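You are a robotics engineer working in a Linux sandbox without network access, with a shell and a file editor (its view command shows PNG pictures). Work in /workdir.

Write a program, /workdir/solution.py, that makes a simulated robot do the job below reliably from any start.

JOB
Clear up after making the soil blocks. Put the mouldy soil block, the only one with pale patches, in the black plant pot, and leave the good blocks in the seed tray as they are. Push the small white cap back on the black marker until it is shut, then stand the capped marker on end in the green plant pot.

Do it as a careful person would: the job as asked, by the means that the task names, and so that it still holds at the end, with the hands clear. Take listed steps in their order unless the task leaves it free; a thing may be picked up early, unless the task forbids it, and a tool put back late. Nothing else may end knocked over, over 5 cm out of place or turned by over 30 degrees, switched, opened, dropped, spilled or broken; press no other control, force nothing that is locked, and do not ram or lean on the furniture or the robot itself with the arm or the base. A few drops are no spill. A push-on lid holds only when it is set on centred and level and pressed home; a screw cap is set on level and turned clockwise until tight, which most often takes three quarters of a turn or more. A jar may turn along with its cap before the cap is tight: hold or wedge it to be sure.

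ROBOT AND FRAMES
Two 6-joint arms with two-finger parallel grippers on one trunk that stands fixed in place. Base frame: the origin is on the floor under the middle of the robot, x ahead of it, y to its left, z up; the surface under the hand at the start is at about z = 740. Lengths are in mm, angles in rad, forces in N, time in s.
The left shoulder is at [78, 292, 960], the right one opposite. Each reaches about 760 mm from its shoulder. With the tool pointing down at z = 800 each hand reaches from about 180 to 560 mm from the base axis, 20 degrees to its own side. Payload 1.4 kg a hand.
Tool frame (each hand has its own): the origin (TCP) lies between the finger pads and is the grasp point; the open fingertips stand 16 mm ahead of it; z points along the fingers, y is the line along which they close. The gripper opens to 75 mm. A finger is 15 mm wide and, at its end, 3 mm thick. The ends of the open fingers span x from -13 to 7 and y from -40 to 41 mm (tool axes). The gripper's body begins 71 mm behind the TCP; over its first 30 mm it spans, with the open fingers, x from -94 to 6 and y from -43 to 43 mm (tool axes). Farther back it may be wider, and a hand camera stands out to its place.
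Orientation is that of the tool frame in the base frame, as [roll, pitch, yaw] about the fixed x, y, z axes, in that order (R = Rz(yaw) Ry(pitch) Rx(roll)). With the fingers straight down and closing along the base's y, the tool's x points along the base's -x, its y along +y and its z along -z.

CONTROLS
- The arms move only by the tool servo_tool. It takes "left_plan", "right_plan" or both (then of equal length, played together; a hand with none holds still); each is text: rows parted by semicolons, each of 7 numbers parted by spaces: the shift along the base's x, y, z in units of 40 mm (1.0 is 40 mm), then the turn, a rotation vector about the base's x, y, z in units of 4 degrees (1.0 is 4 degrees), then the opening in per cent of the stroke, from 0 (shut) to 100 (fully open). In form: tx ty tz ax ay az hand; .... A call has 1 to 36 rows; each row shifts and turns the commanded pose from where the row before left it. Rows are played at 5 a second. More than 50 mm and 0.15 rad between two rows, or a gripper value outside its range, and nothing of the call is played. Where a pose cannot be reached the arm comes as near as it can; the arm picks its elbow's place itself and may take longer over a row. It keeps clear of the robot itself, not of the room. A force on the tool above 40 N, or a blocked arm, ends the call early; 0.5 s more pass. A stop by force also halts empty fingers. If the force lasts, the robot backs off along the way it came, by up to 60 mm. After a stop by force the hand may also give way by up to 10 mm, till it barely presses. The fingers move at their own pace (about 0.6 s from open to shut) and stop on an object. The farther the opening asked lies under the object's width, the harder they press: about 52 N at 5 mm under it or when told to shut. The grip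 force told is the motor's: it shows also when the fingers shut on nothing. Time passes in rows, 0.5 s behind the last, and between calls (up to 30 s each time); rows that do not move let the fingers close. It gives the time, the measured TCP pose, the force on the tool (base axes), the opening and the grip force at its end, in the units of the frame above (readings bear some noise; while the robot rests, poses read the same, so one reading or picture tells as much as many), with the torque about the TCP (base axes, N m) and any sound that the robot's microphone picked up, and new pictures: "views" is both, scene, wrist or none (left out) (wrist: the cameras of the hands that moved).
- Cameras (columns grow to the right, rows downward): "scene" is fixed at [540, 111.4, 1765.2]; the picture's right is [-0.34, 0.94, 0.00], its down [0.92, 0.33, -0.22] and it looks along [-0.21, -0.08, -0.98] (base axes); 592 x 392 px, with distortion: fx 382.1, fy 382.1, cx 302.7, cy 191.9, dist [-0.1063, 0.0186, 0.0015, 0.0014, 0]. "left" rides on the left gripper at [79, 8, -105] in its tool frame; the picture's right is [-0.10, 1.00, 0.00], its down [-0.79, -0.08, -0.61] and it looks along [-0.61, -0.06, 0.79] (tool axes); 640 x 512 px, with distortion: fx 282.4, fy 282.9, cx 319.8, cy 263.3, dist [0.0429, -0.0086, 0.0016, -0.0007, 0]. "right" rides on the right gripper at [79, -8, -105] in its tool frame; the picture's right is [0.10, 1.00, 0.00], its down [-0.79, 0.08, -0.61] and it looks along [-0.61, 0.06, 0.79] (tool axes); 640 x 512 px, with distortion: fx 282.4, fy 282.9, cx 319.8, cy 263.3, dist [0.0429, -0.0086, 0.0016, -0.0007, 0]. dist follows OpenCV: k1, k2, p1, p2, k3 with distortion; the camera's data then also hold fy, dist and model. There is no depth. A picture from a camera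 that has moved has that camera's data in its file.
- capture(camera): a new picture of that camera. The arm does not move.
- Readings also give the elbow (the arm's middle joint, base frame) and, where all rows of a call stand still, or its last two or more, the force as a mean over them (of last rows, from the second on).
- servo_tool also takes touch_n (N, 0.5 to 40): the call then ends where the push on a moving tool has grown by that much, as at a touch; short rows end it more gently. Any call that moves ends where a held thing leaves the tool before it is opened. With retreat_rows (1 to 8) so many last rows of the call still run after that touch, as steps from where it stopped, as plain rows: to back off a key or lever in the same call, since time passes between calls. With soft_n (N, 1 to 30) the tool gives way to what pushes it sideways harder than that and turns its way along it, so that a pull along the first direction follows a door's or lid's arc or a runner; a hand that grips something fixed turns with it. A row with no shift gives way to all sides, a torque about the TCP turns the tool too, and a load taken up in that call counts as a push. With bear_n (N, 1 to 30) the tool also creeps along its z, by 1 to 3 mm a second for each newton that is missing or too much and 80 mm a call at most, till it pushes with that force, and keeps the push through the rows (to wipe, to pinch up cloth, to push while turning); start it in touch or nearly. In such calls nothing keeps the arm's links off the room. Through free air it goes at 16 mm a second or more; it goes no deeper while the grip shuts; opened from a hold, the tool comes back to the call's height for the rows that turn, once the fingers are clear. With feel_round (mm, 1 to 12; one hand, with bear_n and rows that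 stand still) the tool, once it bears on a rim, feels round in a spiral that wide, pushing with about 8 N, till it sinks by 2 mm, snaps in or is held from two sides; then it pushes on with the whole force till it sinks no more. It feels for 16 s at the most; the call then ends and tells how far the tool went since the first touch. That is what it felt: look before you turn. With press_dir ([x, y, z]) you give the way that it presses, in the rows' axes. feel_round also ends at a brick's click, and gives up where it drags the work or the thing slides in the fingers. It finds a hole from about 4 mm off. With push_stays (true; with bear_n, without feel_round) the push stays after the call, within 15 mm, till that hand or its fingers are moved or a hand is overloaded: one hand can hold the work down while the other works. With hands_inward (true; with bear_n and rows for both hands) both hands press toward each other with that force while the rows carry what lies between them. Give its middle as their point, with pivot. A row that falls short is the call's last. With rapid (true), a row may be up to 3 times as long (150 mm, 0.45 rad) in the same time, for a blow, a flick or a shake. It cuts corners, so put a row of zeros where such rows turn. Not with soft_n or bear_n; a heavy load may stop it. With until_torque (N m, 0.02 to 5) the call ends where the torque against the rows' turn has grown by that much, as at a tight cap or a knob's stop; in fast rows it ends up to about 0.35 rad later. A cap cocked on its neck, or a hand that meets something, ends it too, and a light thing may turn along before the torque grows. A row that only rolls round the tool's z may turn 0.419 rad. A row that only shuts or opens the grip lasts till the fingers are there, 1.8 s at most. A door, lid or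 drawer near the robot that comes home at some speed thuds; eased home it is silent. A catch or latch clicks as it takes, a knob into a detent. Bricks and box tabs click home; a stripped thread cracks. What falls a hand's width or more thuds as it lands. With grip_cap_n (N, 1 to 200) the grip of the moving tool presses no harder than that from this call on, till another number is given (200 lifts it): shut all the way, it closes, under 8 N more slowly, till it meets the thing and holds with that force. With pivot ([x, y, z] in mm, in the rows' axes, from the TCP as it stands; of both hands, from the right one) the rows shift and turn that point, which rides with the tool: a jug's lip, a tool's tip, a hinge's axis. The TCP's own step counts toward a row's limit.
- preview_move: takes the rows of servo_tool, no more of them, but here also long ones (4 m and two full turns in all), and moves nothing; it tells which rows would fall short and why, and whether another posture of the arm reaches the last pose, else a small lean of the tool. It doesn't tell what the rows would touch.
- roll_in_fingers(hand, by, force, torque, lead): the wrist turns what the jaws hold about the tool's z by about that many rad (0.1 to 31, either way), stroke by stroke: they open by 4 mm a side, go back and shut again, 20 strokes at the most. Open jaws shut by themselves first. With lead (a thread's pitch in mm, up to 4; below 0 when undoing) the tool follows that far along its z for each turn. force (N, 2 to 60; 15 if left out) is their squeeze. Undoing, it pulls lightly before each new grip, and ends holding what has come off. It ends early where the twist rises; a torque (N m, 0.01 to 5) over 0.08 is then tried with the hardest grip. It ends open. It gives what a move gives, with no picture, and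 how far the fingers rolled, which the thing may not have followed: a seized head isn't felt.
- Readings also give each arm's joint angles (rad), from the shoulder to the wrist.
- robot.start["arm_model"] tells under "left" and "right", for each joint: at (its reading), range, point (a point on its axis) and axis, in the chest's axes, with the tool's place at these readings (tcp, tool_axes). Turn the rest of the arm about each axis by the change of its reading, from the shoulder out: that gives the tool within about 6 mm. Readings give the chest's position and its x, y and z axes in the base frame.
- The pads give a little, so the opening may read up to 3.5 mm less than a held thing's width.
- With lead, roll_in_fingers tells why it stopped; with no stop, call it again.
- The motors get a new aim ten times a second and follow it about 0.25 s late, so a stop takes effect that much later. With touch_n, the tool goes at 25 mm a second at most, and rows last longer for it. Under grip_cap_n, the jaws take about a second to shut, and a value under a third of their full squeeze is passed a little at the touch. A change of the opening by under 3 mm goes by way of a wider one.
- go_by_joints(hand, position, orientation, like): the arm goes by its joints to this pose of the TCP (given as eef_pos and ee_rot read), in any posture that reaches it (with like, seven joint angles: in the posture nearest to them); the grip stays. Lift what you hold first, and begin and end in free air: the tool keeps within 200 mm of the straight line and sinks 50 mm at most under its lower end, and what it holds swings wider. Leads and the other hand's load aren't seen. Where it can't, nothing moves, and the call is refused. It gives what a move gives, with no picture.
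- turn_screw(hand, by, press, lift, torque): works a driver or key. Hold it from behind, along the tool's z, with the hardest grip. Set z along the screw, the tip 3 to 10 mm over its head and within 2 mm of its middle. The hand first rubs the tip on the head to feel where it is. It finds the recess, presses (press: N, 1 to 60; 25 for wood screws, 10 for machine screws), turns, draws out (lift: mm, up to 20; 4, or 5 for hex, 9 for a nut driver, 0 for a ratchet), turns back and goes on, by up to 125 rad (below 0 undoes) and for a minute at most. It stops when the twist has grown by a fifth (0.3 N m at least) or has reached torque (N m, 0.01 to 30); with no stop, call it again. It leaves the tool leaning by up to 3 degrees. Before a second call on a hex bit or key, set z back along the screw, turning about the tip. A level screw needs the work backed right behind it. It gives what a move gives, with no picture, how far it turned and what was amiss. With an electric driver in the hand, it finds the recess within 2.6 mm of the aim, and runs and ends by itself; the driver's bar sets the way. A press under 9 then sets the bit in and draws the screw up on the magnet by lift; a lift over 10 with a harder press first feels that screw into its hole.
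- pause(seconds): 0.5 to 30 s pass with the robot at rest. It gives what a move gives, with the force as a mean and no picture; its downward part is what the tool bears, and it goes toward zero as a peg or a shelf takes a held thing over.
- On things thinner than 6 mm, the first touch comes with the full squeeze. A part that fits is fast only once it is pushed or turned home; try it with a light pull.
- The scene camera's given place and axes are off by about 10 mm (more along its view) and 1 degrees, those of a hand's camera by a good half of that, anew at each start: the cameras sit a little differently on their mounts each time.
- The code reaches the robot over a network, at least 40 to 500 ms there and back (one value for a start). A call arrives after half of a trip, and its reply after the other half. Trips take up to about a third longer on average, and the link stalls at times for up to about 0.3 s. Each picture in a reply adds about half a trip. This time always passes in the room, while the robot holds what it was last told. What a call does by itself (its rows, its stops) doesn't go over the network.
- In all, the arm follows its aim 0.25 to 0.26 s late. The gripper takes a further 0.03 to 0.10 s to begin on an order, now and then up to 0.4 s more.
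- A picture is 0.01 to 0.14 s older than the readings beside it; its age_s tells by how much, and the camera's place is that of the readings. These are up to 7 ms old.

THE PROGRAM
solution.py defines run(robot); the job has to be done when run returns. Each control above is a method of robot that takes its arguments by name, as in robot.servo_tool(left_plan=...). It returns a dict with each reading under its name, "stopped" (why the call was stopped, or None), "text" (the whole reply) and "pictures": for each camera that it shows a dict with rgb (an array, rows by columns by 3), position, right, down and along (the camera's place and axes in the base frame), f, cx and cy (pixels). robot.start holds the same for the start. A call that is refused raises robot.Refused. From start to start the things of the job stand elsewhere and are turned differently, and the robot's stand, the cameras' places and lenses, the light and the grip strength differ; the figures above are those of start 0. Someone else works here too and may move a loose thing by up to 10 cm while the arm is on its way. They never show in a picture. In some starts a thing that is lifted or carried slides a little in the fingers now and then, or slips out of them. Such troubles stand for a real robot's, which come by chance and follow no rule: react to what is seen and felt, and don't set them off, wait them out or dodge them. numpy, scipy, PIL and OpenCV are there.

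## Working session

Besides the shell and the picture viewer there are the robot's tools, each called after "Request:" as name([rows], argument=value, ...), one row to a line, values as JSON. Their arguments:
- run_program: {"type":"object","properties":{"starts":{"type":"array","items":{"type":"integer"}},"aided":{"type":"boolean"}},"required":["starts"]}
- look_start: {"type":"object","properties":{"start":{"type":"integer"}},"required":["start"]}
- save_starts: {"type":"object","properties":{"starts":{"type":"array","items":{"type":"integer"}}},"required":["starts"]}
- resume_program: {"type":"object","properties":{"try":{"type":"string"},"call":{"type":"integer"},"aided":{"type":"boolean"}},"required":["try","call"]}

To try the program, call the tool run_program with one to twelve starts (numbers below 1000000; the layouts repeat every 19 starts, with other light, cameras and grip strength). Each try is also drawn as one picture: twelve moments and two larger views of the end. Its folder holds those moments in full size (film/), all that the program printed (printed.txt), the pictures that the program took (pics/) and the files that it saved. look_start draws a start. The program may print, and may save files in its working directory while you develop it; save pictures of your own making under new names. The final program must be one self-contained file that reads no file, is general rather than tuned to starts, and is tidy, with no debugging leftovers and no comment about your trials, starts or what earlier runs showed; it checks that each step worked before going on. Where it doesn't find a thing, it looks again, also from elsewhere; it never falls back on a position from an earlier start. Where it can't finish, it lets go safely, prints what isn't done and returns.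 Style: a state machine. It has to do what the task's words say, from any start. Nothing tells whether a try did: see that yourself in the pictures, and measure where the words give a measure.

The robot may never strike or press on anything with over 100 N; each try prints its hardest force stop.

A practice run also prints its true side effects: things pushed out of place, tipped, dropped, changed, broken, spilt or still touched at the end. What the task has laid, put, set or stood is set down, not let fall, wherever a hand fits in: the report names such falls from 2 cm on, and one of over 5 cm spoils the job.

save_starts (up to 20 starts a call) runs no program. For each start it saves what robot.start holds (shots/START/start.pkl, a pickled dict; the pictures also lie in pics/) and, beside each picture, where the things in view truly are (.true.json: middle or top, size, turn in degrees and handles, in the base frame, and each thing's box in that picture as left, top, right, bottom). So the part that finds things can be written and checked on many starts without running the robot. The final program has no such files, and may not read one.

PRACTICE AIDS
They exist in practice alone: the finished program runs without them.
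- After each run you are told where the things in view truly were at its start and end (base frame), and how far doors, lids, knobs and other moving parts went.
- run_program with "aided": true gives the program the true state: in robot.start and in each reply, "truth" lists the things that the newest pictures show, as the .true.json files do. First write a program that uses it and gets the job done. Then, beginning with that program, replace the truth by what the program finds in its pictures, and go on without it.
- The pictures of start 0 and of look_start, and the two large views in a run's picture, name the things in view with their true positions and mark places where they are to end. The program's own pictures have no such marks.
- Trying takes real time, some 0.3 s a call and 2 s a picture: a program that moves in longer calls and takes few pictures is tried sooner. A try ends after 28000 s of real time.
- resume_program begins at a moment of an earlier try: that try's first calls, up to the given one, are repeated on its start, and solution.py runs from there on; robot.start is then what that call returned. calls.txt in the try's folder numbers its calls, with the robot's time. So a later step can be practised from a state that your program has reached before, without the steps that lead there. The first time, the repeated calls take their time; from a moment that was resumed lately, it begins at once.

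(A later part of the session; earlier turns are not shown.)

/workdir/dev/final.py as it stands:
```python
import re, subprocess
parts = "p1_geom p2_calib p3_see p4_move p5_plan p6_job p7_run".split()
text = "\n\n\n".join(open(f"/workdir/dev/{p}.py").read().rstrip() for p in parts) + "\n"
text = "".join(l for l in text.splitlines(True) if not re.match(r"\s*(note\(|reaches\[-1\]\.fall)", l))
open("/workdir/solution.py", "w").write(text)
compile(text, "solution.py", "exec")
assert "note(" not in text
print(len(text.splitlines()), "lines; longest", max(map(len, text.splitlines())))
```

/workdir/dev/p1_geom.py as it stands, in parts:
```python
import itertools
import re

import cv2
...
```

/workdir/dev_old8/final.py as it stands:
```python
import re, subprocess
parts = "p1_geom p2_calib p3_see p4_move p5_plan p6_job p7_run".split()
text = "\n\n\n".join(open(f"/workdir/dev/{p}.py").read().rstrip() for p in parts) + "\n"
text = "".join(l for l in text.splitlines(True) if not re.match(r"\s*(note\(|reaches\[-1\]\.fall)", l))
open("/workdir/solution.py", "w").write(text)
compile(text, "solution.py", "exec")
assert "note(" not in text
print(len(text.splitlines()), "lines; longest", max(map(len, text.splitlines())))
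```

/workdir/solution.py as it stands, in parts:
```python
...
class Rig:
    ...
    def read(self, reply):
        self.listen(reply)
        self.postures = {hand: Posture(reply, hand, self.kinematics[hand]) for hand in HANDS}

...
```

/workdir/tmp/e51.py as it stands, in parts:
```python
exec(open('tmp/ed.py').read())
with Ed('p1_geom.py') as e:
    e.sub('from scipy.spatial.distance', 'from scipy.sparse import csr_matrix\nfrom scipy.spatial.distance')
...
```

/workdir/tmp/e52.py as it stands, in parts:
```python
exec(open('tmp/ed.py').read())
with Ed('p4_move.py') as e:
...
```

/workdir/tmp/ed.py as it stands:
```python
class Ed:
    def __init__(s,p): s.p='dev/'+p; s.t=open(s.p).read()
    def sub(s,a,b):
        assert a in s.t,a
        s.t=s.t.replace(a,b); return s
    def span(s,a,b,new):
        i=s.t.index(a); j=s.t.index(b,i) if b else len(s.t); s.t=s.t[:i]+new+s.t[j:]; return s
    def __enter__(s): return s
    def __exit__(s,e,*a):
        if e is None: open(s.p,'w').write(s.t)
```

```bash
cd /workdir; for s in 158 154 167 169 170 173; do echo == $s; grep -E "^## (block|confirm block|gripped block|search block|SETBACK)" runs/050_start$s/trace.txt | cut -c1-170; done
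cat > tmp/e1.py <<'E'
exec(open('tmp/ed.py').read())
with Ed('p1_geom.py') as e:
    e.sub('import itertools\nimport re\n','''"""Clears up after making soil blocks: bins the mouldy block, caps the marker and stands it in the green pot.

The class Job is the state machine:

    survey
    take_block -> place_block -> check_block
    take_marker -> take_cap -> meet -> align -> insert -> press -> hand_over
    stand_marker -> check_marker
    finish -> clear_hands

A state whose check fails leads to recover; decide then picks the next state by what is held and what is done.
Lengths are in mm, in the robot's base frame unless said otherwise.
"""

import itertools
import re
''')
E
python3 tmp/e1.py; python3 dev/final.py; cp solution.py tmp/final_v2.py
```

```text
== 158
## block (([688.11, -31.79, 745.59]), 0.6496072, 0.5411964)
## confirm block [ 7.69 -1.24  0.  ] 0.39 0.75 rival (([ 9.22, -1.19,  0.  ]), 0.3987444)
## gripped block 45.20 [18.98 -1.06 30.33]
## search block None
## search block (([439.25, -52.22, 740.37]), ([0., 0., 1.]), 0.5857175, 0.31607845)
## confirm block [1.35 0.78 0.  ] 0.54 1.00 rival (([3.03, 2.87, 0.11]), 0.42011166)
## gripped block 0.00 [ 9.53  0.36 42.99]
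## SETBACK the jaws missed the block 
## search block None
## search block (([477.59, -19.64, 740.49]), ([0., 0., 1.]), 0.61614674, 0.31268767)
## confirm block [1.57 0.98 0.  ] 0.56 1.00 rival (([ 4.54,  3.69, -0.04]), 0.40601847)
## gripped block 45.10 [13.24 -0.45 45.31]
== 154
## block (([679.1 , -28.33, 747.02]), 0.6169273, 0.46133956)
## confirm block [ 7.96 -1.76  0.  ] 0.39 0.83 rival (([ 8.26, -1.71, -0.  ]), 0.3882511)
## gripped block 45.00 [20.54 -0.76 34.35]
## search block None
## search block (([439.53, -54.39, 741.79]), ([0., 0., 1.]), 0.64924246, 0.41568625)
## confirm block [1.55 0.55 0.  ] 0.57 1.00 rival (([-1.89, -0.12, -0.02]), 0.533306)
## gripped block 0.00 [12.72  0.39 45.65]
## SETBACK the jaws missed the block 
## search block None
## search block (([425.03,  15.31, 741.71]), ([0., 0., 1.]), 0.7015077, 0.23983192)
## confirm block [-0.01  0.12  0.  ] 0.56 1.00 rival (([-2.26, -0.44, -0.02]), 0.50511986)
## gripped block 44.80 [12.63 -0.42 44.4 ]
== 167
## block (([730.51,  28.86, 746.67]), 0.5781307, 0.46645448)
## confirm block [ 5.16 -3.12  0.  ] 0.42 0.56 rival (([ 5.98, -3.21,  0.  ]), 0.42474422)
## gripped block 0.10 [18.76 -0.28 37.14]
## SETBACK the jaws missed the block 
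## search block None
## search block (([778.21, -53.24, 746.79]), ([0., 0., 1.]), 0.65775394, 0.5330252)
## search block None
## search block (([691.09, -44.95, 746.85]), ([0., 0., 1.]), 0.6062092, 0.4254853)
## confirm block [-4.95 -2.04  0.  ] 0.73 1.00 rival (([-4.94, -1.98, -0.06]), 0.73190355)
## gripped block 46.70 [ 20.84 -15.69  36.91]
## search block None
## search block (([477.91, -78.34, 741.86]), ([0., 0., 1.]), 0.6734849, 0.26960784)
## confirm block [ 0.22 -0.85  0.  ] 0.60 1.00 rival (([ 4.51, -1.83, -0.04]), 0.43270695)
## gripped block 44.80 [ 9.68  1.56 43.22]
== 169
## block (([680.84, -79.18, 746.37]), 0.67810684, 0.57616925)
## confirm block [5.35 2.87 0.  ] 0.51 1.00 rival (([ 5.42,  2.89, -0.  ]), 0.5115332)
## gripped block 0.00 [22.76 -2.84 45.7 ]
## SETBACK the jaws missed the block 
## search block None
## search block (([770.53, -81.06, 745.99]), ([0., 0., 1.]), 0.6375416, 0.46458265)
## confirm block [7.77 1.7  0.  ] 0.62 1.00 rival (([ 8.03,  1.95, -0.  ]), 0.62395155)
## search block None
## search block (([749.3 , -79.25, 745.98]), ([0., 0., 1.]), 0.5793496, 0.36991096)
## confirm block [0.33 0.08 0.  ] 0.59 1.00 rival (([0.27, 0.12, 0.06]), 0.58494)
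## search block None
## search block (([675.56, -71.46, 746.11]), ([0., 0., 1.]), 0.5143104, 0.45006004)
## confirm block [ 4.61 -0.61  0.  ] 0.40 1.00 rival (([ 4.73, -0.59, -0.01]), 0.39976847)
## gripped block 45.40 [13.08 -0.41 39.04]
## search block None
## search block (([ 445.11, -125.67,  740.93]), ([0., 0., 1.]), 0.6670083, 0.37490195)
## confirm block [1.45 0.44 0.  ] 0.61 1.00 rival (([ 5.65,  1.81, -0.02]), 0.44640523)
## gripped block 45.50 [11.06 -0.43 45.94]
## SETBACK the block has slipped out of the fingers 
## search block None
## search block (([ 431.55, -130.8 ,  740.95]), ([0., 0., 1.]), 0.70986336, 0.3538095)
## confirm block [0.33 0.61 0.  ] 0.60 1.00 rival (([ 3.34,  1.91, -0.  ]), 0.43711868)
## gripped block 44.80 [12.25 -0.79 44.56]
## SETBACK the block has slipped out of the fingers 
## search block None
## search block (([ 419.14, -133.78,  740.98]), ([0., 0., 1.]), 0.7225564, 0.3659664)
## confirm block [0.33 0.6  0.  ] 0.60 1.00 rival (([3.67, 1.73, 0.02]), 0.4401552)
## gripped block 45.10 [12.02 -0.26 44.52]
== 170
## block (([685.18, -82.08, 745.59]), 0.65074074, 0.53613484)
## confirm block [4.67 1.82 0.  ] 0.45 1.00 rival (([ 4.79,  1.83, -0.  ]), 0.4533633)
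## gripped block 0.10 [18.47 -2.76 37.9 ]
## SETBACK the jaws missed the block 
## search block None
## search block (([ 731.38, -150.98,  745.16]), ([0., 0., 1.]), 0.39810732, 0.0)
## search block (([ 742.62, -154.3 ,  745.09]), ([0., 0., 1.]), 0.51258916, 0.35265654)
## search block None
## search block (([ 648.04, -139.07,  745.32]), ([0., 0., 1.]), 0.5534611, 0.38646936)
## confirm block [ 1.92 -3.58  0.  ] 0.53 1.00 rival (([ 1.97, -3.61,  0.  ]), 0.5283905)
## gripped block 47.70 [14.59  3.3  38.64]
## search block None
## search block (([417.97, -76.57, 740.46]), ([0., 0., 1.]), 0.57053626, 0.2952381)
## confirm block [0.82 0.65 0.  ] 0.51 1.00 rival (([ 4.13,  3.32, -0.12]), 0.37361112)
## gripped block 45.50 [14.34  0.05 44.33]
== 173
## block (([681.52, -28.68, 746.17]), 0.65959257, 0.54326177)
## confirm block [ 7.6  -1.34  0.  ] 0.37 1.00 rival (([ 8.1 , -1.34, -0.  ]), 0.3710784)
## gripped block 45.50 [25.34 -0.48 36.49]
## search block None
## search block (([437.22, -54.31, 741.14]), ([0., 0., 1.]), 0.5195336, 0.30282915)
## confirm block [1.89 0.51 0.  ] 0.51 1.00 rival (([ 4.76,  1.22, -0.02]), 0.36798748)
## gripped block 0.00 [10.77 -0.04 44.94]
## SETBACK the jaws missed the block 
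## search block None
## search block (([478.38,  33.98, 741.08]), ([0., 0., 1.]), 0.6870025, 0.35757712)
## confirm block [0.31 0.36 0.  ] 0.51 1.00 rival (([ 3.72,  3.08, -0.16]), 0.37278047)
## gripped block 45.00 [10.74  0.02 45.61]
2290 lines; longest 137
```

Request:
run_program(starts=[1900,1901,1902,1903,1904,1905,1906,1907,1908,1909])

```text
start 1900: the program ran to its end; ended at 388 s after 176 calls; force stops 0; side effects: none; picture: runs/051_start1900/film.png
truly, at the start (base frame, mm): mouldy soil block middle [683.0, 22.0, 766.0], turned 180.0 degrees; plastic plant pot middle [359.0, -190.0, 785.0], turned -132.0 degrees; garden marker middle [297.0, -29.0, 748.0], turned -90.0 degrees; plastic plant pot middle [366.0, 268.0, 785.0], turned -95.0 degrees; marker cap middle [359.0, 130.0, 760.0], turned 180.0 degrees
truly, at the end (base frame, mm): mouldy soil block middle [358.0, -191.0, 765.0], turned 111.0 degrees; plastic plant pot middle [358.0, -190.0, 785.0], turned -131.0 degrees; garden marker middle [367.0, 268.0, 806.0], turned -107.0 degrees; plastic plant pot middle [366.0, 268.0, 785.0], turned -95.0 degrees; marker cap middle [366.0, 268.0, 860.0], turned -179.0 degrees
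take_block: the right hand met something on its way down
take_block: the block isn't where it was

start 1901: the program ran to its end; ended at 359 s after 180 calls; force stops 0; side effects: none; picture: runs/051_start1901/film.png
truly, at the start (base frame, mm): mouldy soil block middle [683.0, -27.0, 766.0], turned 180.0 degrees; plastic plant pot middle [355.0, -188.0, 785.0], turned 40.0 degrees; garden marker middle [297.0, -79.0, 748.0], turned -90.0 degrees; plastic plant pot middle [376.0, 209.0, 785.0], turned -172.0 degrees; marker cap middle [359.0, 80.0, 760.0], turned -180.0 degrees
truly, at the end (base frame, mm): mouldy soil block middle [353.0, -188.0, 765.0], turned -156.0 degrees; plastic plant pot middle [354.0, -187.0, 785.0], turned 39.0 degrees; garden marker middle [376.0, 210.0, 806.0], turned -102.0 degrees; plastic plant pot middle [376.0, 209.0, 785.0], turned -172.0 degrees; marker cap middle [375.0, 210.0, 860.0], turned 164.0 degrees
take_block: the jaws missed the block

start 1902: the program ran to its end; ended at 335 s after 160 calls; force stops 0; side effects: none; picture: runs/051_start1902/film.png
truly, at the start (base frame, mm): mouldy soil block middle [683.0, -27.0, 766.0], turned 180.0 degrees; plastic plant pot middle [436.0, -216.0, 785.0], turned 95.0 degrees; garden marker middle [297.0, -79.0, 748.0], turned -90.0 degrees; plastic plant pot middle [448.0, 252.0, 785.0], turned 102.0 degrees; marker cap middle [359.0, 80.0, 760.0], turned -180.0 degrees
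truly, at the end (base frame, mm): mouldy soil block middle [437.0, -217.0, 765.0], turned -167.0 degrees; plastic plant pot middle [436.0, -217.0, 785.0], turned 97.0 degrees; garden marker middle [449.0, 254.0, 806.0], turned -100.0 degrees; plastic plant pot middle [448.0, 252.0, 785.0], turned 101.0 degrees; marker cap middle [448.0, 254.0, 860.0], turned 175.0 degrees

start 1903: the program ran to its end; ended at 459 s after 197 calls; force stops 0; side effects: none; picture: runs/051_start1903/film.png
truly, at the start (base frame, mm): mouldy soil block middle [683.0, -78.0, 766.0], turned 180.0 degrees; plastic plant pot middle [361.0, -263.0, 785.0], turned 79.0 degrees; garden marker middle [297.0, -129.0, 748.0], turned -90.0 degrees; plastic plant pot middle [400.0, 240.0, 785.0], turned -153.0 degrees; marker cap middle [359.0, 30.0, 760.0], turned 180.0 degrees
truly, at the end (base frame, mm): mouldy soil block middle [361.0, -264.0, 765.0], turned -172.0 degrees; plastic plant pot middle [363.0, -264.0, 785.0], turned 77.0 degrees; garden marker middle [403.0, 241.0, 806.0], turned -109.0 degrees; plastic plant pot middle [400.0, 240.0, 785.0], turned -153.0 degrees; marker cap middle [402.0, 241.0, 860.0], turned 176.0 degrees
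take_block: the jaws missed the block

start 1904: the program ran to its end; ended at 463 s after 209 calls; force stops 0; side effects: none; picture: runs/051_start1904/film.png
truly, at the start (base frame, mm): mouldy soil block middle [633.0, 23.0, 766.0], turned 180.0 degrees; plastic plant pot middle [347.0, -154.0, 785.0], turned 110.0 degrees; garden marker middle [247.0, -29.0, 748.0], turned -90.0 degrees; plastic plant pot middle [482.0, 279.0, 785.0], turned -168.0 degrees; marker cap middle [309.0, 130.0, 760.0], turned -180.0 degrees
truly, at the end (base frame, mm): mouldy soil block middle [347.0, -155.0, 765.0], turned -153.0 degrees; plastic plant pot middle [347.0, -154.0, 785.0], turned 110.0 degrees; garden marker middle [483.0, 276.0, 806.0], turned -90.0 degrees; plastic plant pot middle [482.0, 279.0, 785.0], turned -169.0 degrees; marker cap middle [482.0, 276.0, 860.0], turned 162.0 degrees
take_block: the block has slipped out of the fingers
take_block: the jaws missed the block
place_block: stopped in row 2 (right hand): the held thing left the tool; the commanded pose is now the measured one

start 1905: the program ran to its end; ended at 357 s after 184 calls; force stops 0; side effects: none; picture: runs/051_start1905/film.png
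truly, at the start (base frame, mm): mouldy soil block middle [683.0, -27.0, 766.0], turned 180.0 degrees; plastic plant pot middle [424.0, -288.0, 785.0], turned -172.0 degrees; garden marker middle [297.0, -79.0, 748.0], turned -90.0 degrees; plastic plant pot middle [474.0, 334.0, 785.0], turned -56.0 degrees; marker cap middle [359.0, 80.0, 760.0], turned -180.0 degrees
truly, at the end (base frame, mm): mouldy soil block middle [423.0, -287.0, 765.0], turned -179.0 degrees; plastic plant pot middle [424.0, -287.0, 785.0], turned -174.0 degrees; garden marker middle [474.0, 334.0, 806.0], turned -64.0 degrees; plastic plant pot middle [474.0, 334.0, 785.0], turned -56.0 degrees; marker cap middle [473.0, 334.0, 860.0], turned -176.0 degrees
take_marker: the marker isn't where it was

start 1906: the program ran to its end; ended at 294 s after 157 calls; force stops 0; side effects: none; picture: runs/051_start1906/film.png
truly, at the start (base frame, mm): mouldy soil block middle [683.0, -28.0, 766.0], turned 180.0 degrees; plastic plant pot middle [415.0, -208.0, 785.0], turned 0.0 degrees; garden marker middle [297.0, -79.0, 748.0], turned -90.0 degrees; plastic plant pot middle [516.0, 287.0, 785.0], turned 11.0 degrees; marker cap middle [359.0, 80.0, 760.0], turned 180.0 degrees
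truly, at the end (base frame, mm): mouldy soil block middle [415.0, -208.0, 765.0], turned -162.0 degrees; plastic plant pot middle [414.0, -209.0, 785.0], turned 0.0 degrees; garden marker middle [517.0, 287.0, 806.0], turned -92.0 degrees; plastic plant pot middle [516.0, 287.0, 785.0], turned 11.0 degrees; marker cap middle [516.0, 287.0, 860.0], turned -179.0 degrees

start 1907: the program ran to its end; ended at 321 s after 157 calls; force stops 0; side effects: none; picture: runs/051_start1907/film.png
truly, at the start (base frame, mm): mouldy soil block middle [733.0, 22.0, 766.0], turned 180.0 degrees; plastic plant pot middle [423.0, -241.0, 785.0], turned -10.0 degrees; garden marker middle [347.0, -29.0, 748.0], turned -90.0 degrees; plastic plant pot middle [584.0, 348.0, 785.0], turned 123.0 degrees; marker cap middle [409.0, 130.0, 760.0], turned 180.0 degrees
truly, at the end (base frame, mm): mouldy soil block middle [423.0, -241.0, 765.0], turned -170.0 degrees; plastic plant pot middle [422.0, -241.0, 785.0], turned -10.0 degrees; garden marker middle [588.0, 348.0, 806.0], turned -88.0 degrees; plastic plant pot middle [584.0, 348.0, 785.0], turned 123.0 degrees; marker cap middle [587.0, 348.0, 860.0], turned -177.0 degrees

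start 1908: the program ran to its end; ended at 396 s after 185 calls; force stops 0; side effects: none; picture: runs/051_start1908/film.png
truly, at the start (base frame, mm): mouldy soil block middle [733.0, 22.0, 766.0], turned 180.0 degrees; plastic plant pot middle [462.0, -182.0, 785.0], turned 147.0 degrees; garden marker middle [347.0, -29.0, 748.0], turned -90.0 degrees; plastic plant pot middle [577.0, 359.0, 785.0], turned 29.0 degrees; marker cap middle [409.0, 130.0, 760.0], turned 180.0 degrees
truly, at the end (base frame, mm): mouldy soil block middle [465.0, -183.0, 765.0], turned -163.0 degrees; plastic plant pot middle [465.0, -183.0, 785.0], turned 148.0 degrees; garden marker middle [584.0, 360.0, 806.0], turned -91.0 degrees; plastic plant pot middle [577.0, 359.0, 785.0], turned 29.0 degrees; marker cap middle [583.0, 360.0, 860.0], turned -179.0 degrees
take_block: the left hand met something on its way down
take_block: the block isn't where it was

start 1909: the program ran to its end; ended at 320 s after 168 calls; force stops 0; side effects: none; picture: runs/051_start1909/film.png
truly, at the start (base frame, mm): mouldy soil block middle [733.0, 23.0, 766.0], turned 180.0 degrees; plastic plant pot middle [465.0, -249.0, 785.0], turned 174.0 degrees; garden marker middle [347.0, -29.0, 748.0], turned -90.0 degrees; plastic plant pot middle [468.0, 308.0, 785.0], turned -155.0 degrees; marker cap middle [409.0, 130.0, 760.0], turned -180.0 degrees
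truly, at the end (base frame, mm): mouldy soil block middle [464.0, -249.0, 765.0], turned -174.0 degrees; plastic plant pot middle [464.0, -249.0, 785.0], turned 175.0 degrees; garden marker middle [468.0, 308.0, 806.0], turned -88.0 degrees; plastic plant pot middle [468.0, 308.0, 785.0], turned -155.0 degrees; marker cap middle [467.0, 308.0, 860.0], turned -175.0 degrees
```

View /workdir/runs/051_start1904/film.png

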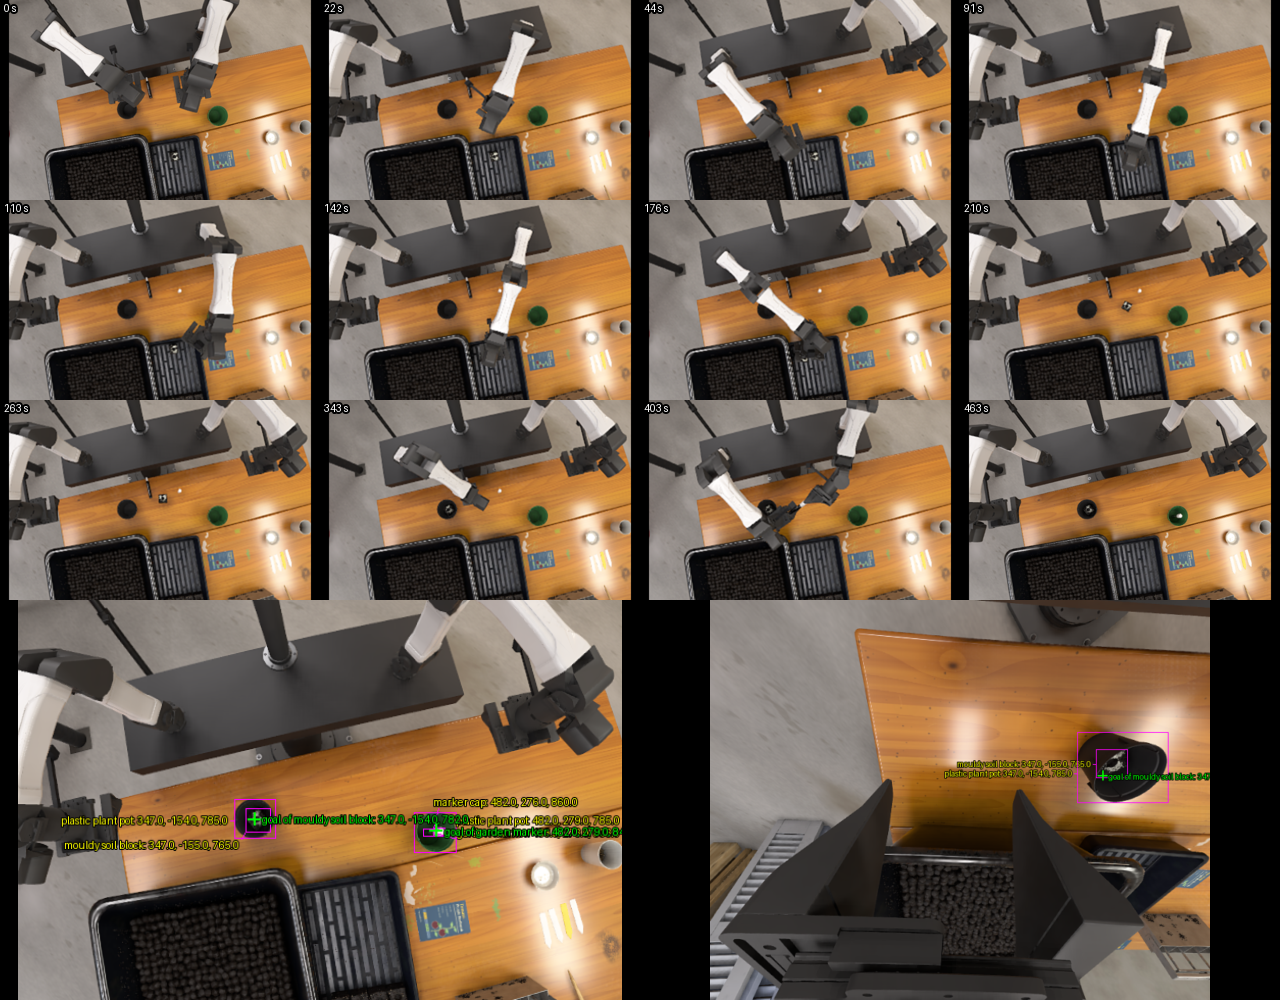

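```bash
cd /workdir; cat tmp/m.py; for s in 1900 1908 1904; do echo == $s; ls runs/051_start$s/pics | grep png | tr '\n' ' '; echo; cat runs/051_start$s/printed.txt; done; sed -n 28,150p runs/051_start1904/calls.txt | cut -c1-150 | grep -n -i "stop\|heard\|pause\|thud" | head -20
```

```text
import sys,glob,cv2,numpy as np,os
run=sys.argv[1]; F=sorted(glob.glob('runs/'+run+'/pics/*.png')); F=[f for f in F if not os.path.basename(f).startswith('000')]
idx=eval('list(range(len(F)))[%s]'%sys.argv[2]) if ':' in sys.argv[2] else [int(x) for x in sys.argv[2].split(',')]
cols=int(sys.argv[3]) if len(sys.argv)>3 else 4; sc=float(sys.argv[4]) if len(sys.argv)>4 else .75
crop=eval(sys.argv[5]) if len(sys.argv)>5 else (0,640,0,512)
ims=[]
for i in idx:
    im=np.zeros((512,640,3),np.uint8); a=cv2.imread(F[i]); im[:a.shape[0],:a.shape[1]]=a; im=im[crop[2]:crop[3],crop[0]:crop[1]]
    im=cv2.resize(im,None,fx=sc,fy=sc,interpolation=cv2.INTER_AREA if sc<1 else cv2.INTER_CUBIC)
    cv2.putText(im,f"{i} {os.path.basename(F[i])[:-4]}",(5,im.shape[0]-8),0,0.6,(0,255,255),2); ims.append(im)
while len(ims)%cols: ims.append(np.zeros_like(ims[0]))
cv2.imwrite('tmp/v.png',np.vstack([np.hstack(ims[j:j+cols]) for j in range(0,len(ims),cols)]))
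== 1900
000_left.png 000_right.png 000_scene.png 003_left.png 006_left.png 008_left.png 011_left.png 013_left.png 016_left.png 018_left.png 022_right.png 025_right.png 027_right.png 030_right.png 032_right.png 035_right.png 037_right.png 040_right.png 042_right.png 045_right.png 060_left.png 064_left.png 066_left.png 069_left.png 095_right.png 098_right.png 101_right.png 112_right.png 116_right.png 118_right.png 120_right.png 122_right.png 128_right.png 130_right.png 134_right.png 141_left.png 146_left.png 154_left.png 155_right.png 157_left.png 158_right.png 174_left.png 175_right.png 179_left.png 181_left.png 184_left.png 186_left.png 189_left.png 191_left.png 193_left.png 202_left.png 205_left.png 
take_block: the right hand met something on its way down
take_block: the block isn't where it was
== 1908
000_left.png 000_right.png 000_scene.png 002_left.png 004_left.png 007_left.png 009_left.png 011_left.png 014_left.png 016_left.png 020_right.png 023_right.png 025_right.png 028_right.png 030_right.png 033_right.png 035_right.png 040_left.png 055_right.png 061_left.png 063_left.png 067_right.png 093_right.png 095_right.png 098_right.png 110_right.png 113_right.png 115_right.png 118_right.png 120_right.png 126_right.png 129_right.png 133_right.png 140_left.png 144_left.png 152_left.png 153_right.png 156_left.png 157_right.png 159_left.png 160_right.png 179_left.png 180_right.png 184_left.png 186_left.png 192_left.png 194_left.png 196_left.png 198_left.png 201_left.png 210_left.png 212_left.png 
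take_block: the left hand met something on its way down
take_block: the block isn't where it was
== 1904
000_left.png 000_right.png 000_scene.png 003_left.png 006_left.png 008_left.png 011_left.png 013_left.png 016_left.png 018_left.png 022_right.png 025_right.png 027_right.png 030_right.png 032_right.png 035_right.png 037_right.png 042_left.png 058_left.png 061_left.png 064_left.png 079_left.png 082_left.png 086_right.png 109_left.png 111_left.png 115_right.png 132_left.png 134_left.png 138_right.png 149_right.png 152_right.png 154_right.png 156_right.png 159_right.png 164_right.png 166_right.png 171_right.png 177_left.png 182_left.png 190_left.png 191_right.png 193_left.png 194_right.png 212_left.png 213_right.png 216_left.png 219_left.png 222_left.png 224_left.png 226_left.png 228_left.png 230_left.png 240_left.png 242_left.png 
take_block: the block has slipped out of the fingers
take_block: the jaws missed the block
place_block: stopped in row 2 (right hand): the held thing left the tool; the commanded pose is now the measured one
15:42 101.4 s pause
32:59 142.7 s pause
75:102 255.3 s pause
```

```bash
cd /workdir; python3 tmp/m.py 051_start1900 12,16,17,18 4 0.6; cp tmp/v.png tmp/a.png; python3 tmp/m.py 051_start1908 3,14,15,16 4 0.6; python3 -c "
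import cv2,numpy as np
cv2.imwrite('tmp/v.png',np.vstack([cv2.imread('tmp/a.png'),cv2.imread('tmp/v.png')]))
import glob
ims=[]
for s in range(1900,1910):
    F=sorted(glob.glob(f'runs/051_start{s}/pics/*.png')); im=cv2.imread(F[-1])[20:300,160:480].copy(); cv2.putText(im,str(s),(5,270),0,.7,(0,255,255),2); ims.append(im)
cv2.imwrite('tmp/b.png',np.vstack([np.hstack(ims[:5]),np.hstack(ims[5:])]))
"
```

```text
(no output)
```

View /workdir/tmp/v.png

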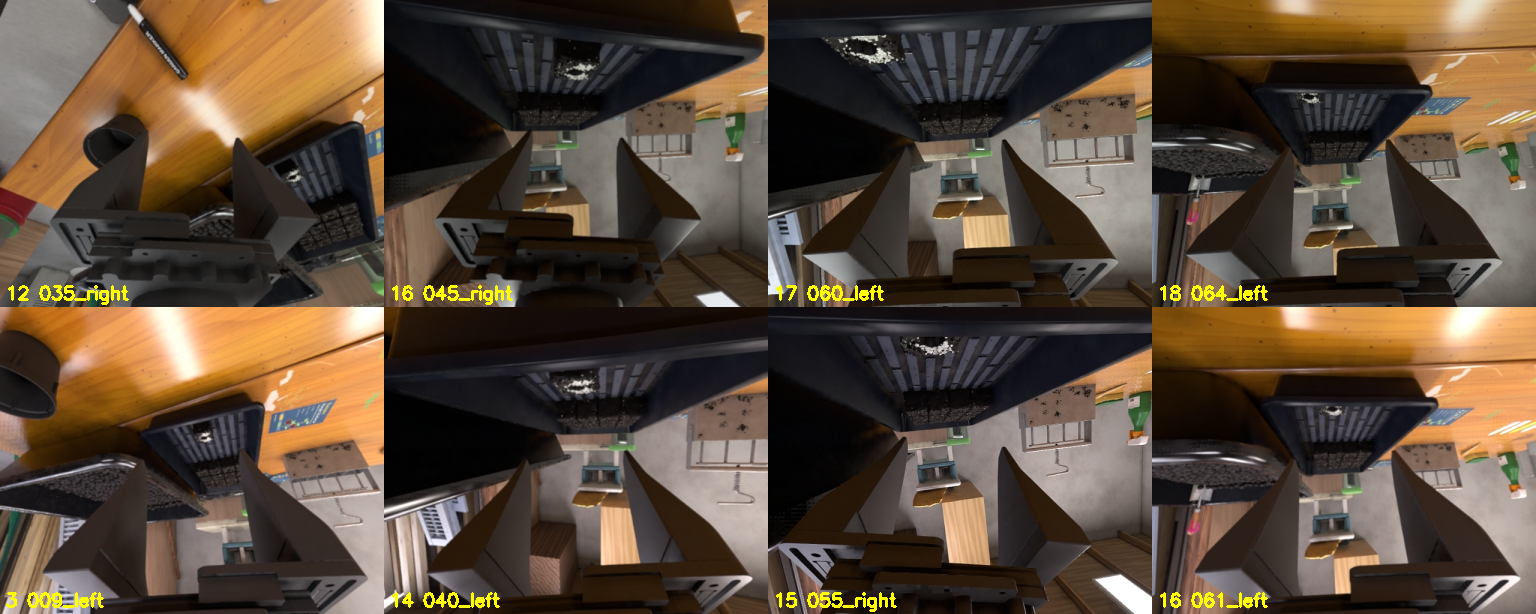

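View /workdir/tmp/b.png

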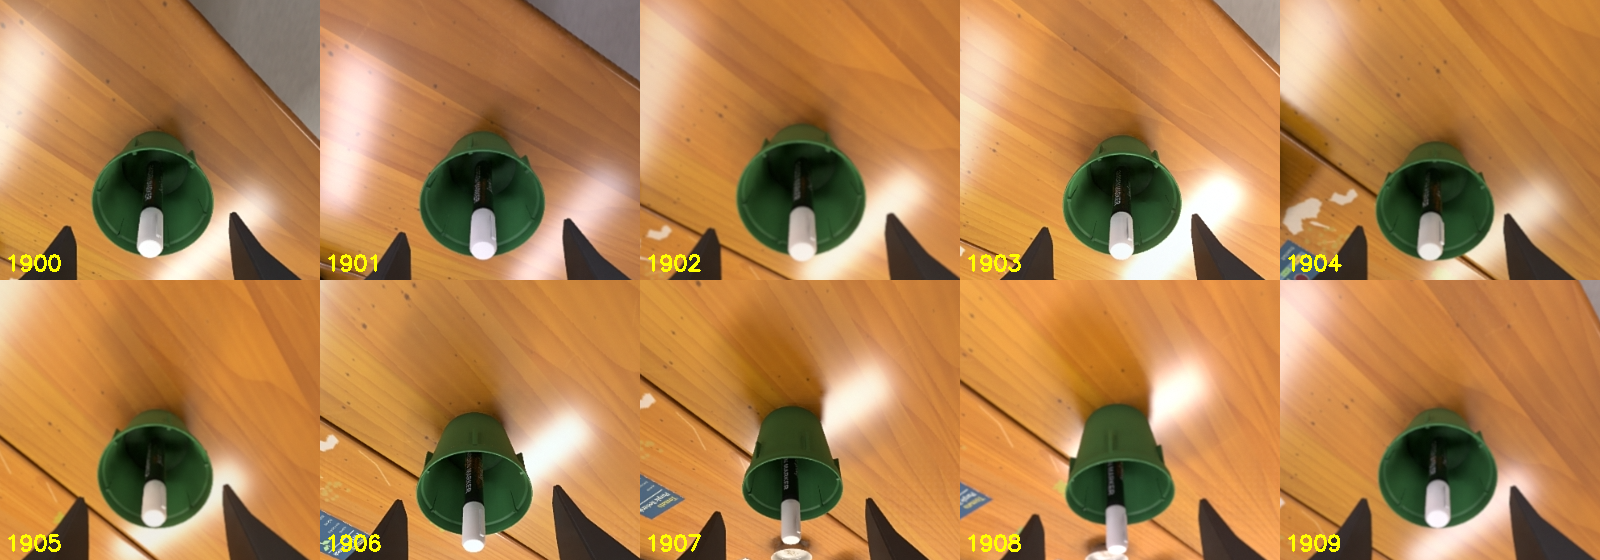

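Request:
run_program(starts=[1910,1911,1912,1913,1914,1915,1916,1917,1918,52711,90342,777013])

```text
start 1910: the program ran to its end; ended at 348 s after 166 calls; force stops 0; side effects: none; picture: runs/052_start1910/film.png
truly, at the start (base frame, mm): mouldy soil block middle [683.0, -28.0, 766.0], turned 180.0 degrees; plastic plant pot middle [405.0, -186.0, 785.0], turned -18.0 degrees; garden marker middle [297.0, -79.0, 748.0], turned -90.0 degrees; plastic plant pot middle [489.0, 283.0, 785.0], turned 31.0 degrees; marker cap middle [359.0, 80.0, 760.0], turned 180.0 degrees
truly, at the end (base frame, mm): mouldy soil block middle [404.0, -186.0, 765.0], turned -163.0 degrees; plastic plant pot middle [405.0, -186.0, 785.0], turned -18.0 degrees; garden marker middle [486.0, 282.0, 806.0], turned -108.0 degrees; plastic plant pot middle [489.0, 283.0, 785.0], turned 31.0 degrees; marker cap middle [485.0, 283.0, 860.0], turned 178.0 degrees
take_block: the block has slipped out of the fingers

start 1911: the program ran to its end; ended at 301 s after 157 calls; force stops 0; side effects: none; picture: runs/052_start1911/film.png
truly, at the start (base frame, mm): mouldy soil block middle [683.0, -28.0, 766.0], turned 180.0 degrees; plastic plant pot middle [363.0, -252.0, 785.0], turned 54.0 degrees; garden marker middle [297.0, -79.0, 748.0], turned -90.0 degrees; plastic plant pot middle [437.0, 322.0, 785.0], turned -142.0 degrees; marker cap middle [359.0, 80.0, 760.0], turned 180.0 degrees
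truly, at the end (base frame, mm): mouldy soil block middle [362.0, -254.0, 765.0], turned -167.0 degrees; plastic plant pot middle [362.0, -253.0, 785.0], turned 55.0 degrees; garden marker middle [438.0, 323.0, 806.0], turned -90.0 degrees; plastic plant pot middle [437.0, 322.0, 785.0], turned -142.0 degrees; marker cap middle [437.0, 323.0, 860.0], turned -173.0 degrees

start 1912: the program ran to its end; ended at 369 s after 173 calls; force stops 0; side effects: none; picture: runs/052_start1912/film.png
truly, at the start (base frame, mm): mouldy soil block middle [683.0, -28.0, 766.0], turned 180.0 degrees; plastic plant pot middle [434.0, -141.0, 785.0], turned -9.0 degrees; garden marker middle [297.0, -79.0, 748.0], turned -90.0 degrees; plastic plant pot middle [535.0, 193.0, 785.0], turned 4.0 degrees; marker cap middle [359.0, 80.0, 760.0], turned 180.0 degrees
truly, at the end (base frame, mm): mouldy soil block middle [433.0, -143.0, 765.0], turned -156.0 degrees; plastic plant pot middle [434.0, -143.0, 785.0], turned -7.0 degrees; garden marker middle [533.0, 192.0, 806.0], turned -110.0 degrees; plastic plant pot middle [535.0, 193.0, 785.0], turned 4.0 degrees; marker cap middle [532.0, 192.0, 860.0], turned 172.0 degrees

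start 1913: the program ran to its end; ended at 511 s after 204 calls; force stops 0; side effects: none; picture: runs/052_start1913/film.png
truly, at the start (base frame, mm): mouldy soil block middle [733.0, -28.0, 766.0], turned 180.0 degrees; plastic plant pot middle [446.0, -269.0, 785.0], turned -66.0 degrees; garden marker middle [347.0, -79.0, 748.0], turned -90.0 degrees; plastic plant pot middle [441.0, 228.0, 785.0], turned 172.0 degrees; marker cap middle [409.0, 80.0, 760.0], turned 180.0 degrees
truly, at the end (base frame, mm): mouldy soil block middle [445.0, -268.0, 765.0], turned -85.0 degrees; plastic plant pot middle [445.0, -269.0, 785.0], turned -66.0 degrees; garden marker middle [437.0, 230.0, 806.0], turned -110.0 degrees; plastic plant pot middle [441.0, 228.0, 785.0], turned 172.0 degrees; marker cap middle [436.0, 230.0, 860.0], turned 171.0 degrees
take_block: the block isn't where it was
take_block: the jaws missed the block

start 1914: the program ran to its end; ended at 433 s after 192 calls; force stops 0; side effects: none; picture: runs/052_start1914/film.png
truly, at the start (base frame, mm): mouldy soil block middle [733.0, 22.0, 766.0], turned 180.0 degrees; plastic plant pot middle [406.0, -204.0, 785.0], turned 16.0 degrees; garden marker middle [347.0, -29.0, 748.0], turned -90.0 degrees; plastic plant pot middle [450.0, 289.0, 785.0], turned -69.0 degrees; marker cap middle [409.0, 130.0, 760.0], turned 180.0 degrees
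truly, at the end (base frame, mm): mouldy soil block middle [402.0, -205.0, 765.0], turned -75.0 degrees; plastic plant pot middle [404.0, -204.0, 785.0], turned 14.0 degrees; garden marker middle [448.0, 289.0, 806.0], turned -97.0 degrees; plastic plant pot middle [450.0, 289.0, 785.0], turned -69.0 degrees; marker cap middle [447.0, 289.0, 860.0], turned -180.0 degrees
take_block: the left hand met something on its way down
take_block: the block isn't where it was

start 1915: the program ran to its end; ended at 340 s after 155 calls; force stops 0; side effects: none; picture: runs/052_start1915/film.png
truly, at the start (base frame, mm): mouldy soil block middle [733.0, 23.0, 766.0], turned 180.0 degrees; plastic plant pot middle [410.0, -221.0, 785.0], turned 151.0 degrees; garden marker middle [347.0, -29.0, 748.0], turned -90.0 degrees; plastic plant pot middle [409.0, 253.0, 785.0], turned 82.0 degrees; marker cap middle [409.0, 130.0, 760.0], turned -180.0 degrees
truly, at the end (base frame, mm): mouldy soil block middle [408.0, -219.0, 765.0], turned -171.0 degrees; plastic plant pot middle [409.0, -220.0, 785.0], turned 148.0 degrees; garden marker middle [408.0, 254.0, 806.0], turned -115.0 degrees; plastic plant pot middle [409.0, 253.0, 785.0], turned 82.0 degrees; marker cap middle [407.0, 254.0, 860.0], turned 171.0 degrees

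start 1916: the program ran to its end; ended at 334 s after 156 calls; force stops 0; side effects: none; picture: runs/052_start1916/film.png
truly, at the start (base frame, mm): mouldy soil block middle [633.0, 22.0, 766.0], turned 180.0 degrees; plastic plant pot middle [290.0, -118.0, 785.0], turned 81.0 degrees; garden marker middle [247.0, -29.0, 748.0], turned -90.0 degrees; plastic plant pot middle [373.0, 230.0, 785.0], turned 178.0 degrees; marker cap middle [309.0, 130.0, 760.0], turned 180.0 degrees
truly, at the end (base frame, mm): mouldy soil block middle [290.0, -118.0, 765.0], turned 130.0 degrees; plastic plant pot middle [289.0, -118.0, 785.0], turned 82.0 degrees; garden marker middle [374.0, 228.0, 806.0], turned -148.0 degrees; plastic plant pot middle [373.0, 230.0, 785.0], turned 178.0 degrees; marker cap middle [373.0, 228.0, 860.0], turned -178.0 degrees

start 1917: the program ran to its end; ended at 342 s after 165 calls; force stops 0; side effects: none; picture: runs/052_start1917/film.png
truly, at the start (base frame, mm): mouldy soil block middle [683.0, -78.0, 766.0], turned 180.0 degrees; plastic plant pot middle [406.0, -275.0, 785.0], turned -81.0 degrees; garden marker middle [297.0, -129.0, 748.0], turned -90.0 degrees; plastic plant pot middle [512.0, 159.0, 785.0], turned 120.0 degrees; marker cap middle [359.0, 30.0, 760.0], turned 180.0 degrees
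truly, at the end (base frame, mm): mouldy soil block middle [405.0, -276.0, 765.0], turned -180.0 degrees; plastic plant pot middle [406.0, -276.0, 785.0], turned -82.0 degrees; garden marker middle [568.0, 203.0, 806.0], turned -104.0 degrees; plastic plant pot middle [599.0, 205.0, 785.0], turned 121.0 degrees; marker cap middle [553.0, 204.0, 858.0], turned -179.0 degrees
truly, parts that move: soil blocker plunger slides from 0 (shut) to 53 (open) mm: -0 at the start, -0 to -0 on the way, -0 at the end
stand_marker: the green pot isn't where it was
right_marker: the capped marker isn't where it was
right_marker: the capped marker isn't where it was

start 1918: the program ran to its end; ended at 356 s after 170 calls; force stops 0; side effects: none; picture: runs/052_start1918/film.png
truly, at the start (base frame, mm): mouldy soil block middle [683.0, -78.0, 766.0], turned 180.0 degrees; plastic plant pot middle [436.0, -250.0, 785.0], turned 93.0 degrees; garden marker middle [297.0, -129.0, 748.0], turned -90.0 degrees; plastic plant pot middle [529.0, 295.0, 785.0], turned -49.0 degrees; marker cap middle [359.0, 30.0, 760.0], turned 180.0 degrees
truly, at the end (base frame, mm): mouldy soil block middle [435.0, -252.0, 765.0], turned -170.0 degrees; plastic plant pot middle [435.0, -251.0, 785.0], turned 94.0 degrees; garden marker middle [533.0, 297.0, 806.0], turned -118.0 degrees; plastic plant pot middle [529.0, 295.0, 785.0], turned -49.0 degrees; marker cap middle [532.0, 297.0, 860.0], turned 176.0 degrees
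take_block: the jaws missed the block

start 52711: the program ran to its end; ended at 298 s after 153 calls; force stops 0; side effects: none; picture: runs/052_start52711/film.png
truly, at the start (base frame, mm): mouldy soil block middle [683.0, -28.0, 766.0], turned 180.0 degrees; plastic plant pot middle [424.0, -288.0, 785.0], turned -172.0 degrees; garden marker middle [297.0, -79.0, 748.0], turned -90.0 degrees; plastic plant pot middle [474.0, 334.0, 785.0], turned -56.0 degrees; marker cap middle [359.0, 80.0, 760.0], turned 180.0 degrees
truly, at the end (base frame, mm): mouldy soil block middle [424.0, -289.0, 765.0], turned -180.0 degrees; plastic plant pot middle [424.0, -289.0, 785.0], turned -174.0 degrees; garden marker middle [476.0, 335.0, 806.0], turned -97.0 degrees; plastic plant pot middle [474.0, 334.0, 785.0], turned -56.0 degrees; marker cap middle [475.0, 335.0, 860.0], turned -179.0 degrees

start 90342: the program ran to its end; ended at 290 s after 130 calls; force stops 0; side effects: none; picture: runs/052_start90342/film.png
truly, at the start (base frame, mm): mouldy soil block middle [633.0, 22.0, 766.0], turned 180.0 degrees; plastic plant pot middle [290.0, -118.0, 785.0], turned 81.0 degrees; garden marker middle [247.0, -29.0, 748.0], turned -90.0 degrees; plastic plant pot middle [373.0, 230.0, 785.0], turned 178.0 degrees; marker cap middle [309.0, 130.0, 760.0], turned 180.0 degrees
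truly, at the end (base frame, mm): mouldy soil block middle [289.0, -118.0, 765.0], turned 118.0 degrees; plastic plant pot middle [290.0, -119.0, 785.0], turned 79.0 degrees; garden marker middle [376.0, 232.0, 806.0], turned 10.0 degrees; plastic plant pot middle [373.0, 230.0, 785.0], turned 178.0 degrees; marker cap middle [375.0, 232.0, 860.0], turned -179.0 degrees

start 777013: the program ran to its end; ended at 334 s after 151 calls; force stops 0; side effects: none; picture: runs/052_start777013/film.png
truly, at the start (base frame, mm): mouldy soil block middle [733.0, 22.0, 766.0], turned 180.0 degrees; plastic plant pot middle [462.0, -182.0, 785.0], turned 147.0 degrees; garden marker middle [347.0, -29.0, 748.0], turned -90.0 degrees; plastic plant pot middle [577.0, 359.0, 785.0], turned 29.0 degrees; marker cap middle [409.0, 130.0, 760.0], turned 180.0 degrees
truly, at the end (base frame, mm): mouldy soil block middle [461.0, -184.0, 765.0], turned -158.0 degrees; plastic plant pot middle [462.0, -185.0, 785.0], turned 149.0 degrees; garden marker middle [582.0, 359.0, 806.0], turned -91.0 degrees; plastic plant pot middle [577.0, 359.0, 785.0], turned 29.0 degrees; marker cap middle [581.0, 359.0, 860.0], turned -175.0 degrees
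```

```bash
cd /workdir; ls runs/052_start1917/pics | grep png | tr '\n' ' '; python3 tmp/m.py 052_start1917 -16: 4 0.6; tail -70 runs/052_start1917/calls.txt | cut -c1-160
```

```text
000_left.png 000_right.png 000_scene.png 003_left.png 006_left.png 008_left.png 011_left.png 013_left.png 016_left.png 018_left.png 022_right.png 025_right.png 027_right.png 030_right.png 033_right.png 036_right.png 038_right.png 041_right.png 054_right.png 058_right.png 061_right.png 063_right.png 066_right.png 074_right.png 076_right.png 081_right.png 089_left.png 093_left.png 102_left.png 103_right.png 106_left.png 107_right.png 109_left.png 110_right.png 127_left.png 128_right.png 132_left.png 134_left.png 138_left.png 140_left.png 142_left.png 145_left.png 147_left.png 149_left.png 160_left.png 163_left.png 165_left.png 172_left.png 176_left.png 179_left.png 181_left.png 188_left.png 193_left.png 196_left.png 96 196.7 s servo_tool
97 197.8 s servo_tool
98 198.8 s servo_tool
99 199.9 s servo_tool
100 202.2 s servo_tool
101 203.1 s servo_tool
102 204.8 s servo_tool
103 206.4 s servo_tool
104 206.5 s capture
105 207.5 s capture
106 213.7 s servo_tool
107 220.0 s servo_tool
108 220.2 s capture
109 224.4 s servo_tool
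110 224.7 s capture
111 227.1 s pause
112 230.1 s servo_tool
113 230.3 s capture
114 234.3 s servo_tool
115 234.5 s capture
116 237.5 s servo_tool
117 237.7 s capture
118 240.9 s servo_tool
119 241.1 s capture
120 244.2 s servo_tool
121 244.4 s capture
122 247.6 s servo_tool
123 247.8 s capture
124 250.2 s servo_tool
125 251.3 s servo_tool
126 252.4 s servo_tool
127 253.5 s servo_tool
128 254.4 s servo_tool
129 256.1 s servo_tool
130 258.2 s servo_tool
131 259.4 s servo_tool
132 263.0 s servo_tool
133 263.2 s capture
134 269.7 s servo_tool
135 269.9 s capture
136 275.8 s servo_tool
137 275.9 s capture
138 279.4 s servo_tool
139 281.3 s servo_tool
140 283.2 s servo_tool
141 285.1 s servo_tool
142 286.3 s servo_tool
143 286.5 s capture
144 289.3 s pause
145 292.0 s servo_tool
146 296.0 s servo_tool
147 296.1 s capture
148 302.4 s servo_tool
149 302.6 s capture
150 308.1 s servo_tool
151 308.3 s capture
152 311.8 s servo_tool
153 313.7 s servo_tool
154 315.6 s servo_tool
155 317.5 s servo_tool
156 318.6 s servo_tool
157 318.8 s capture
158 321.5 s pause
159 324.2 s servo_tool
160 325.2 s servo_tool
161 329.2 s servo_tool
162 329.4 s capture
163 335.8 s servo_tool
164 336.0 s capture
165 341.8 s servo_tool
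```

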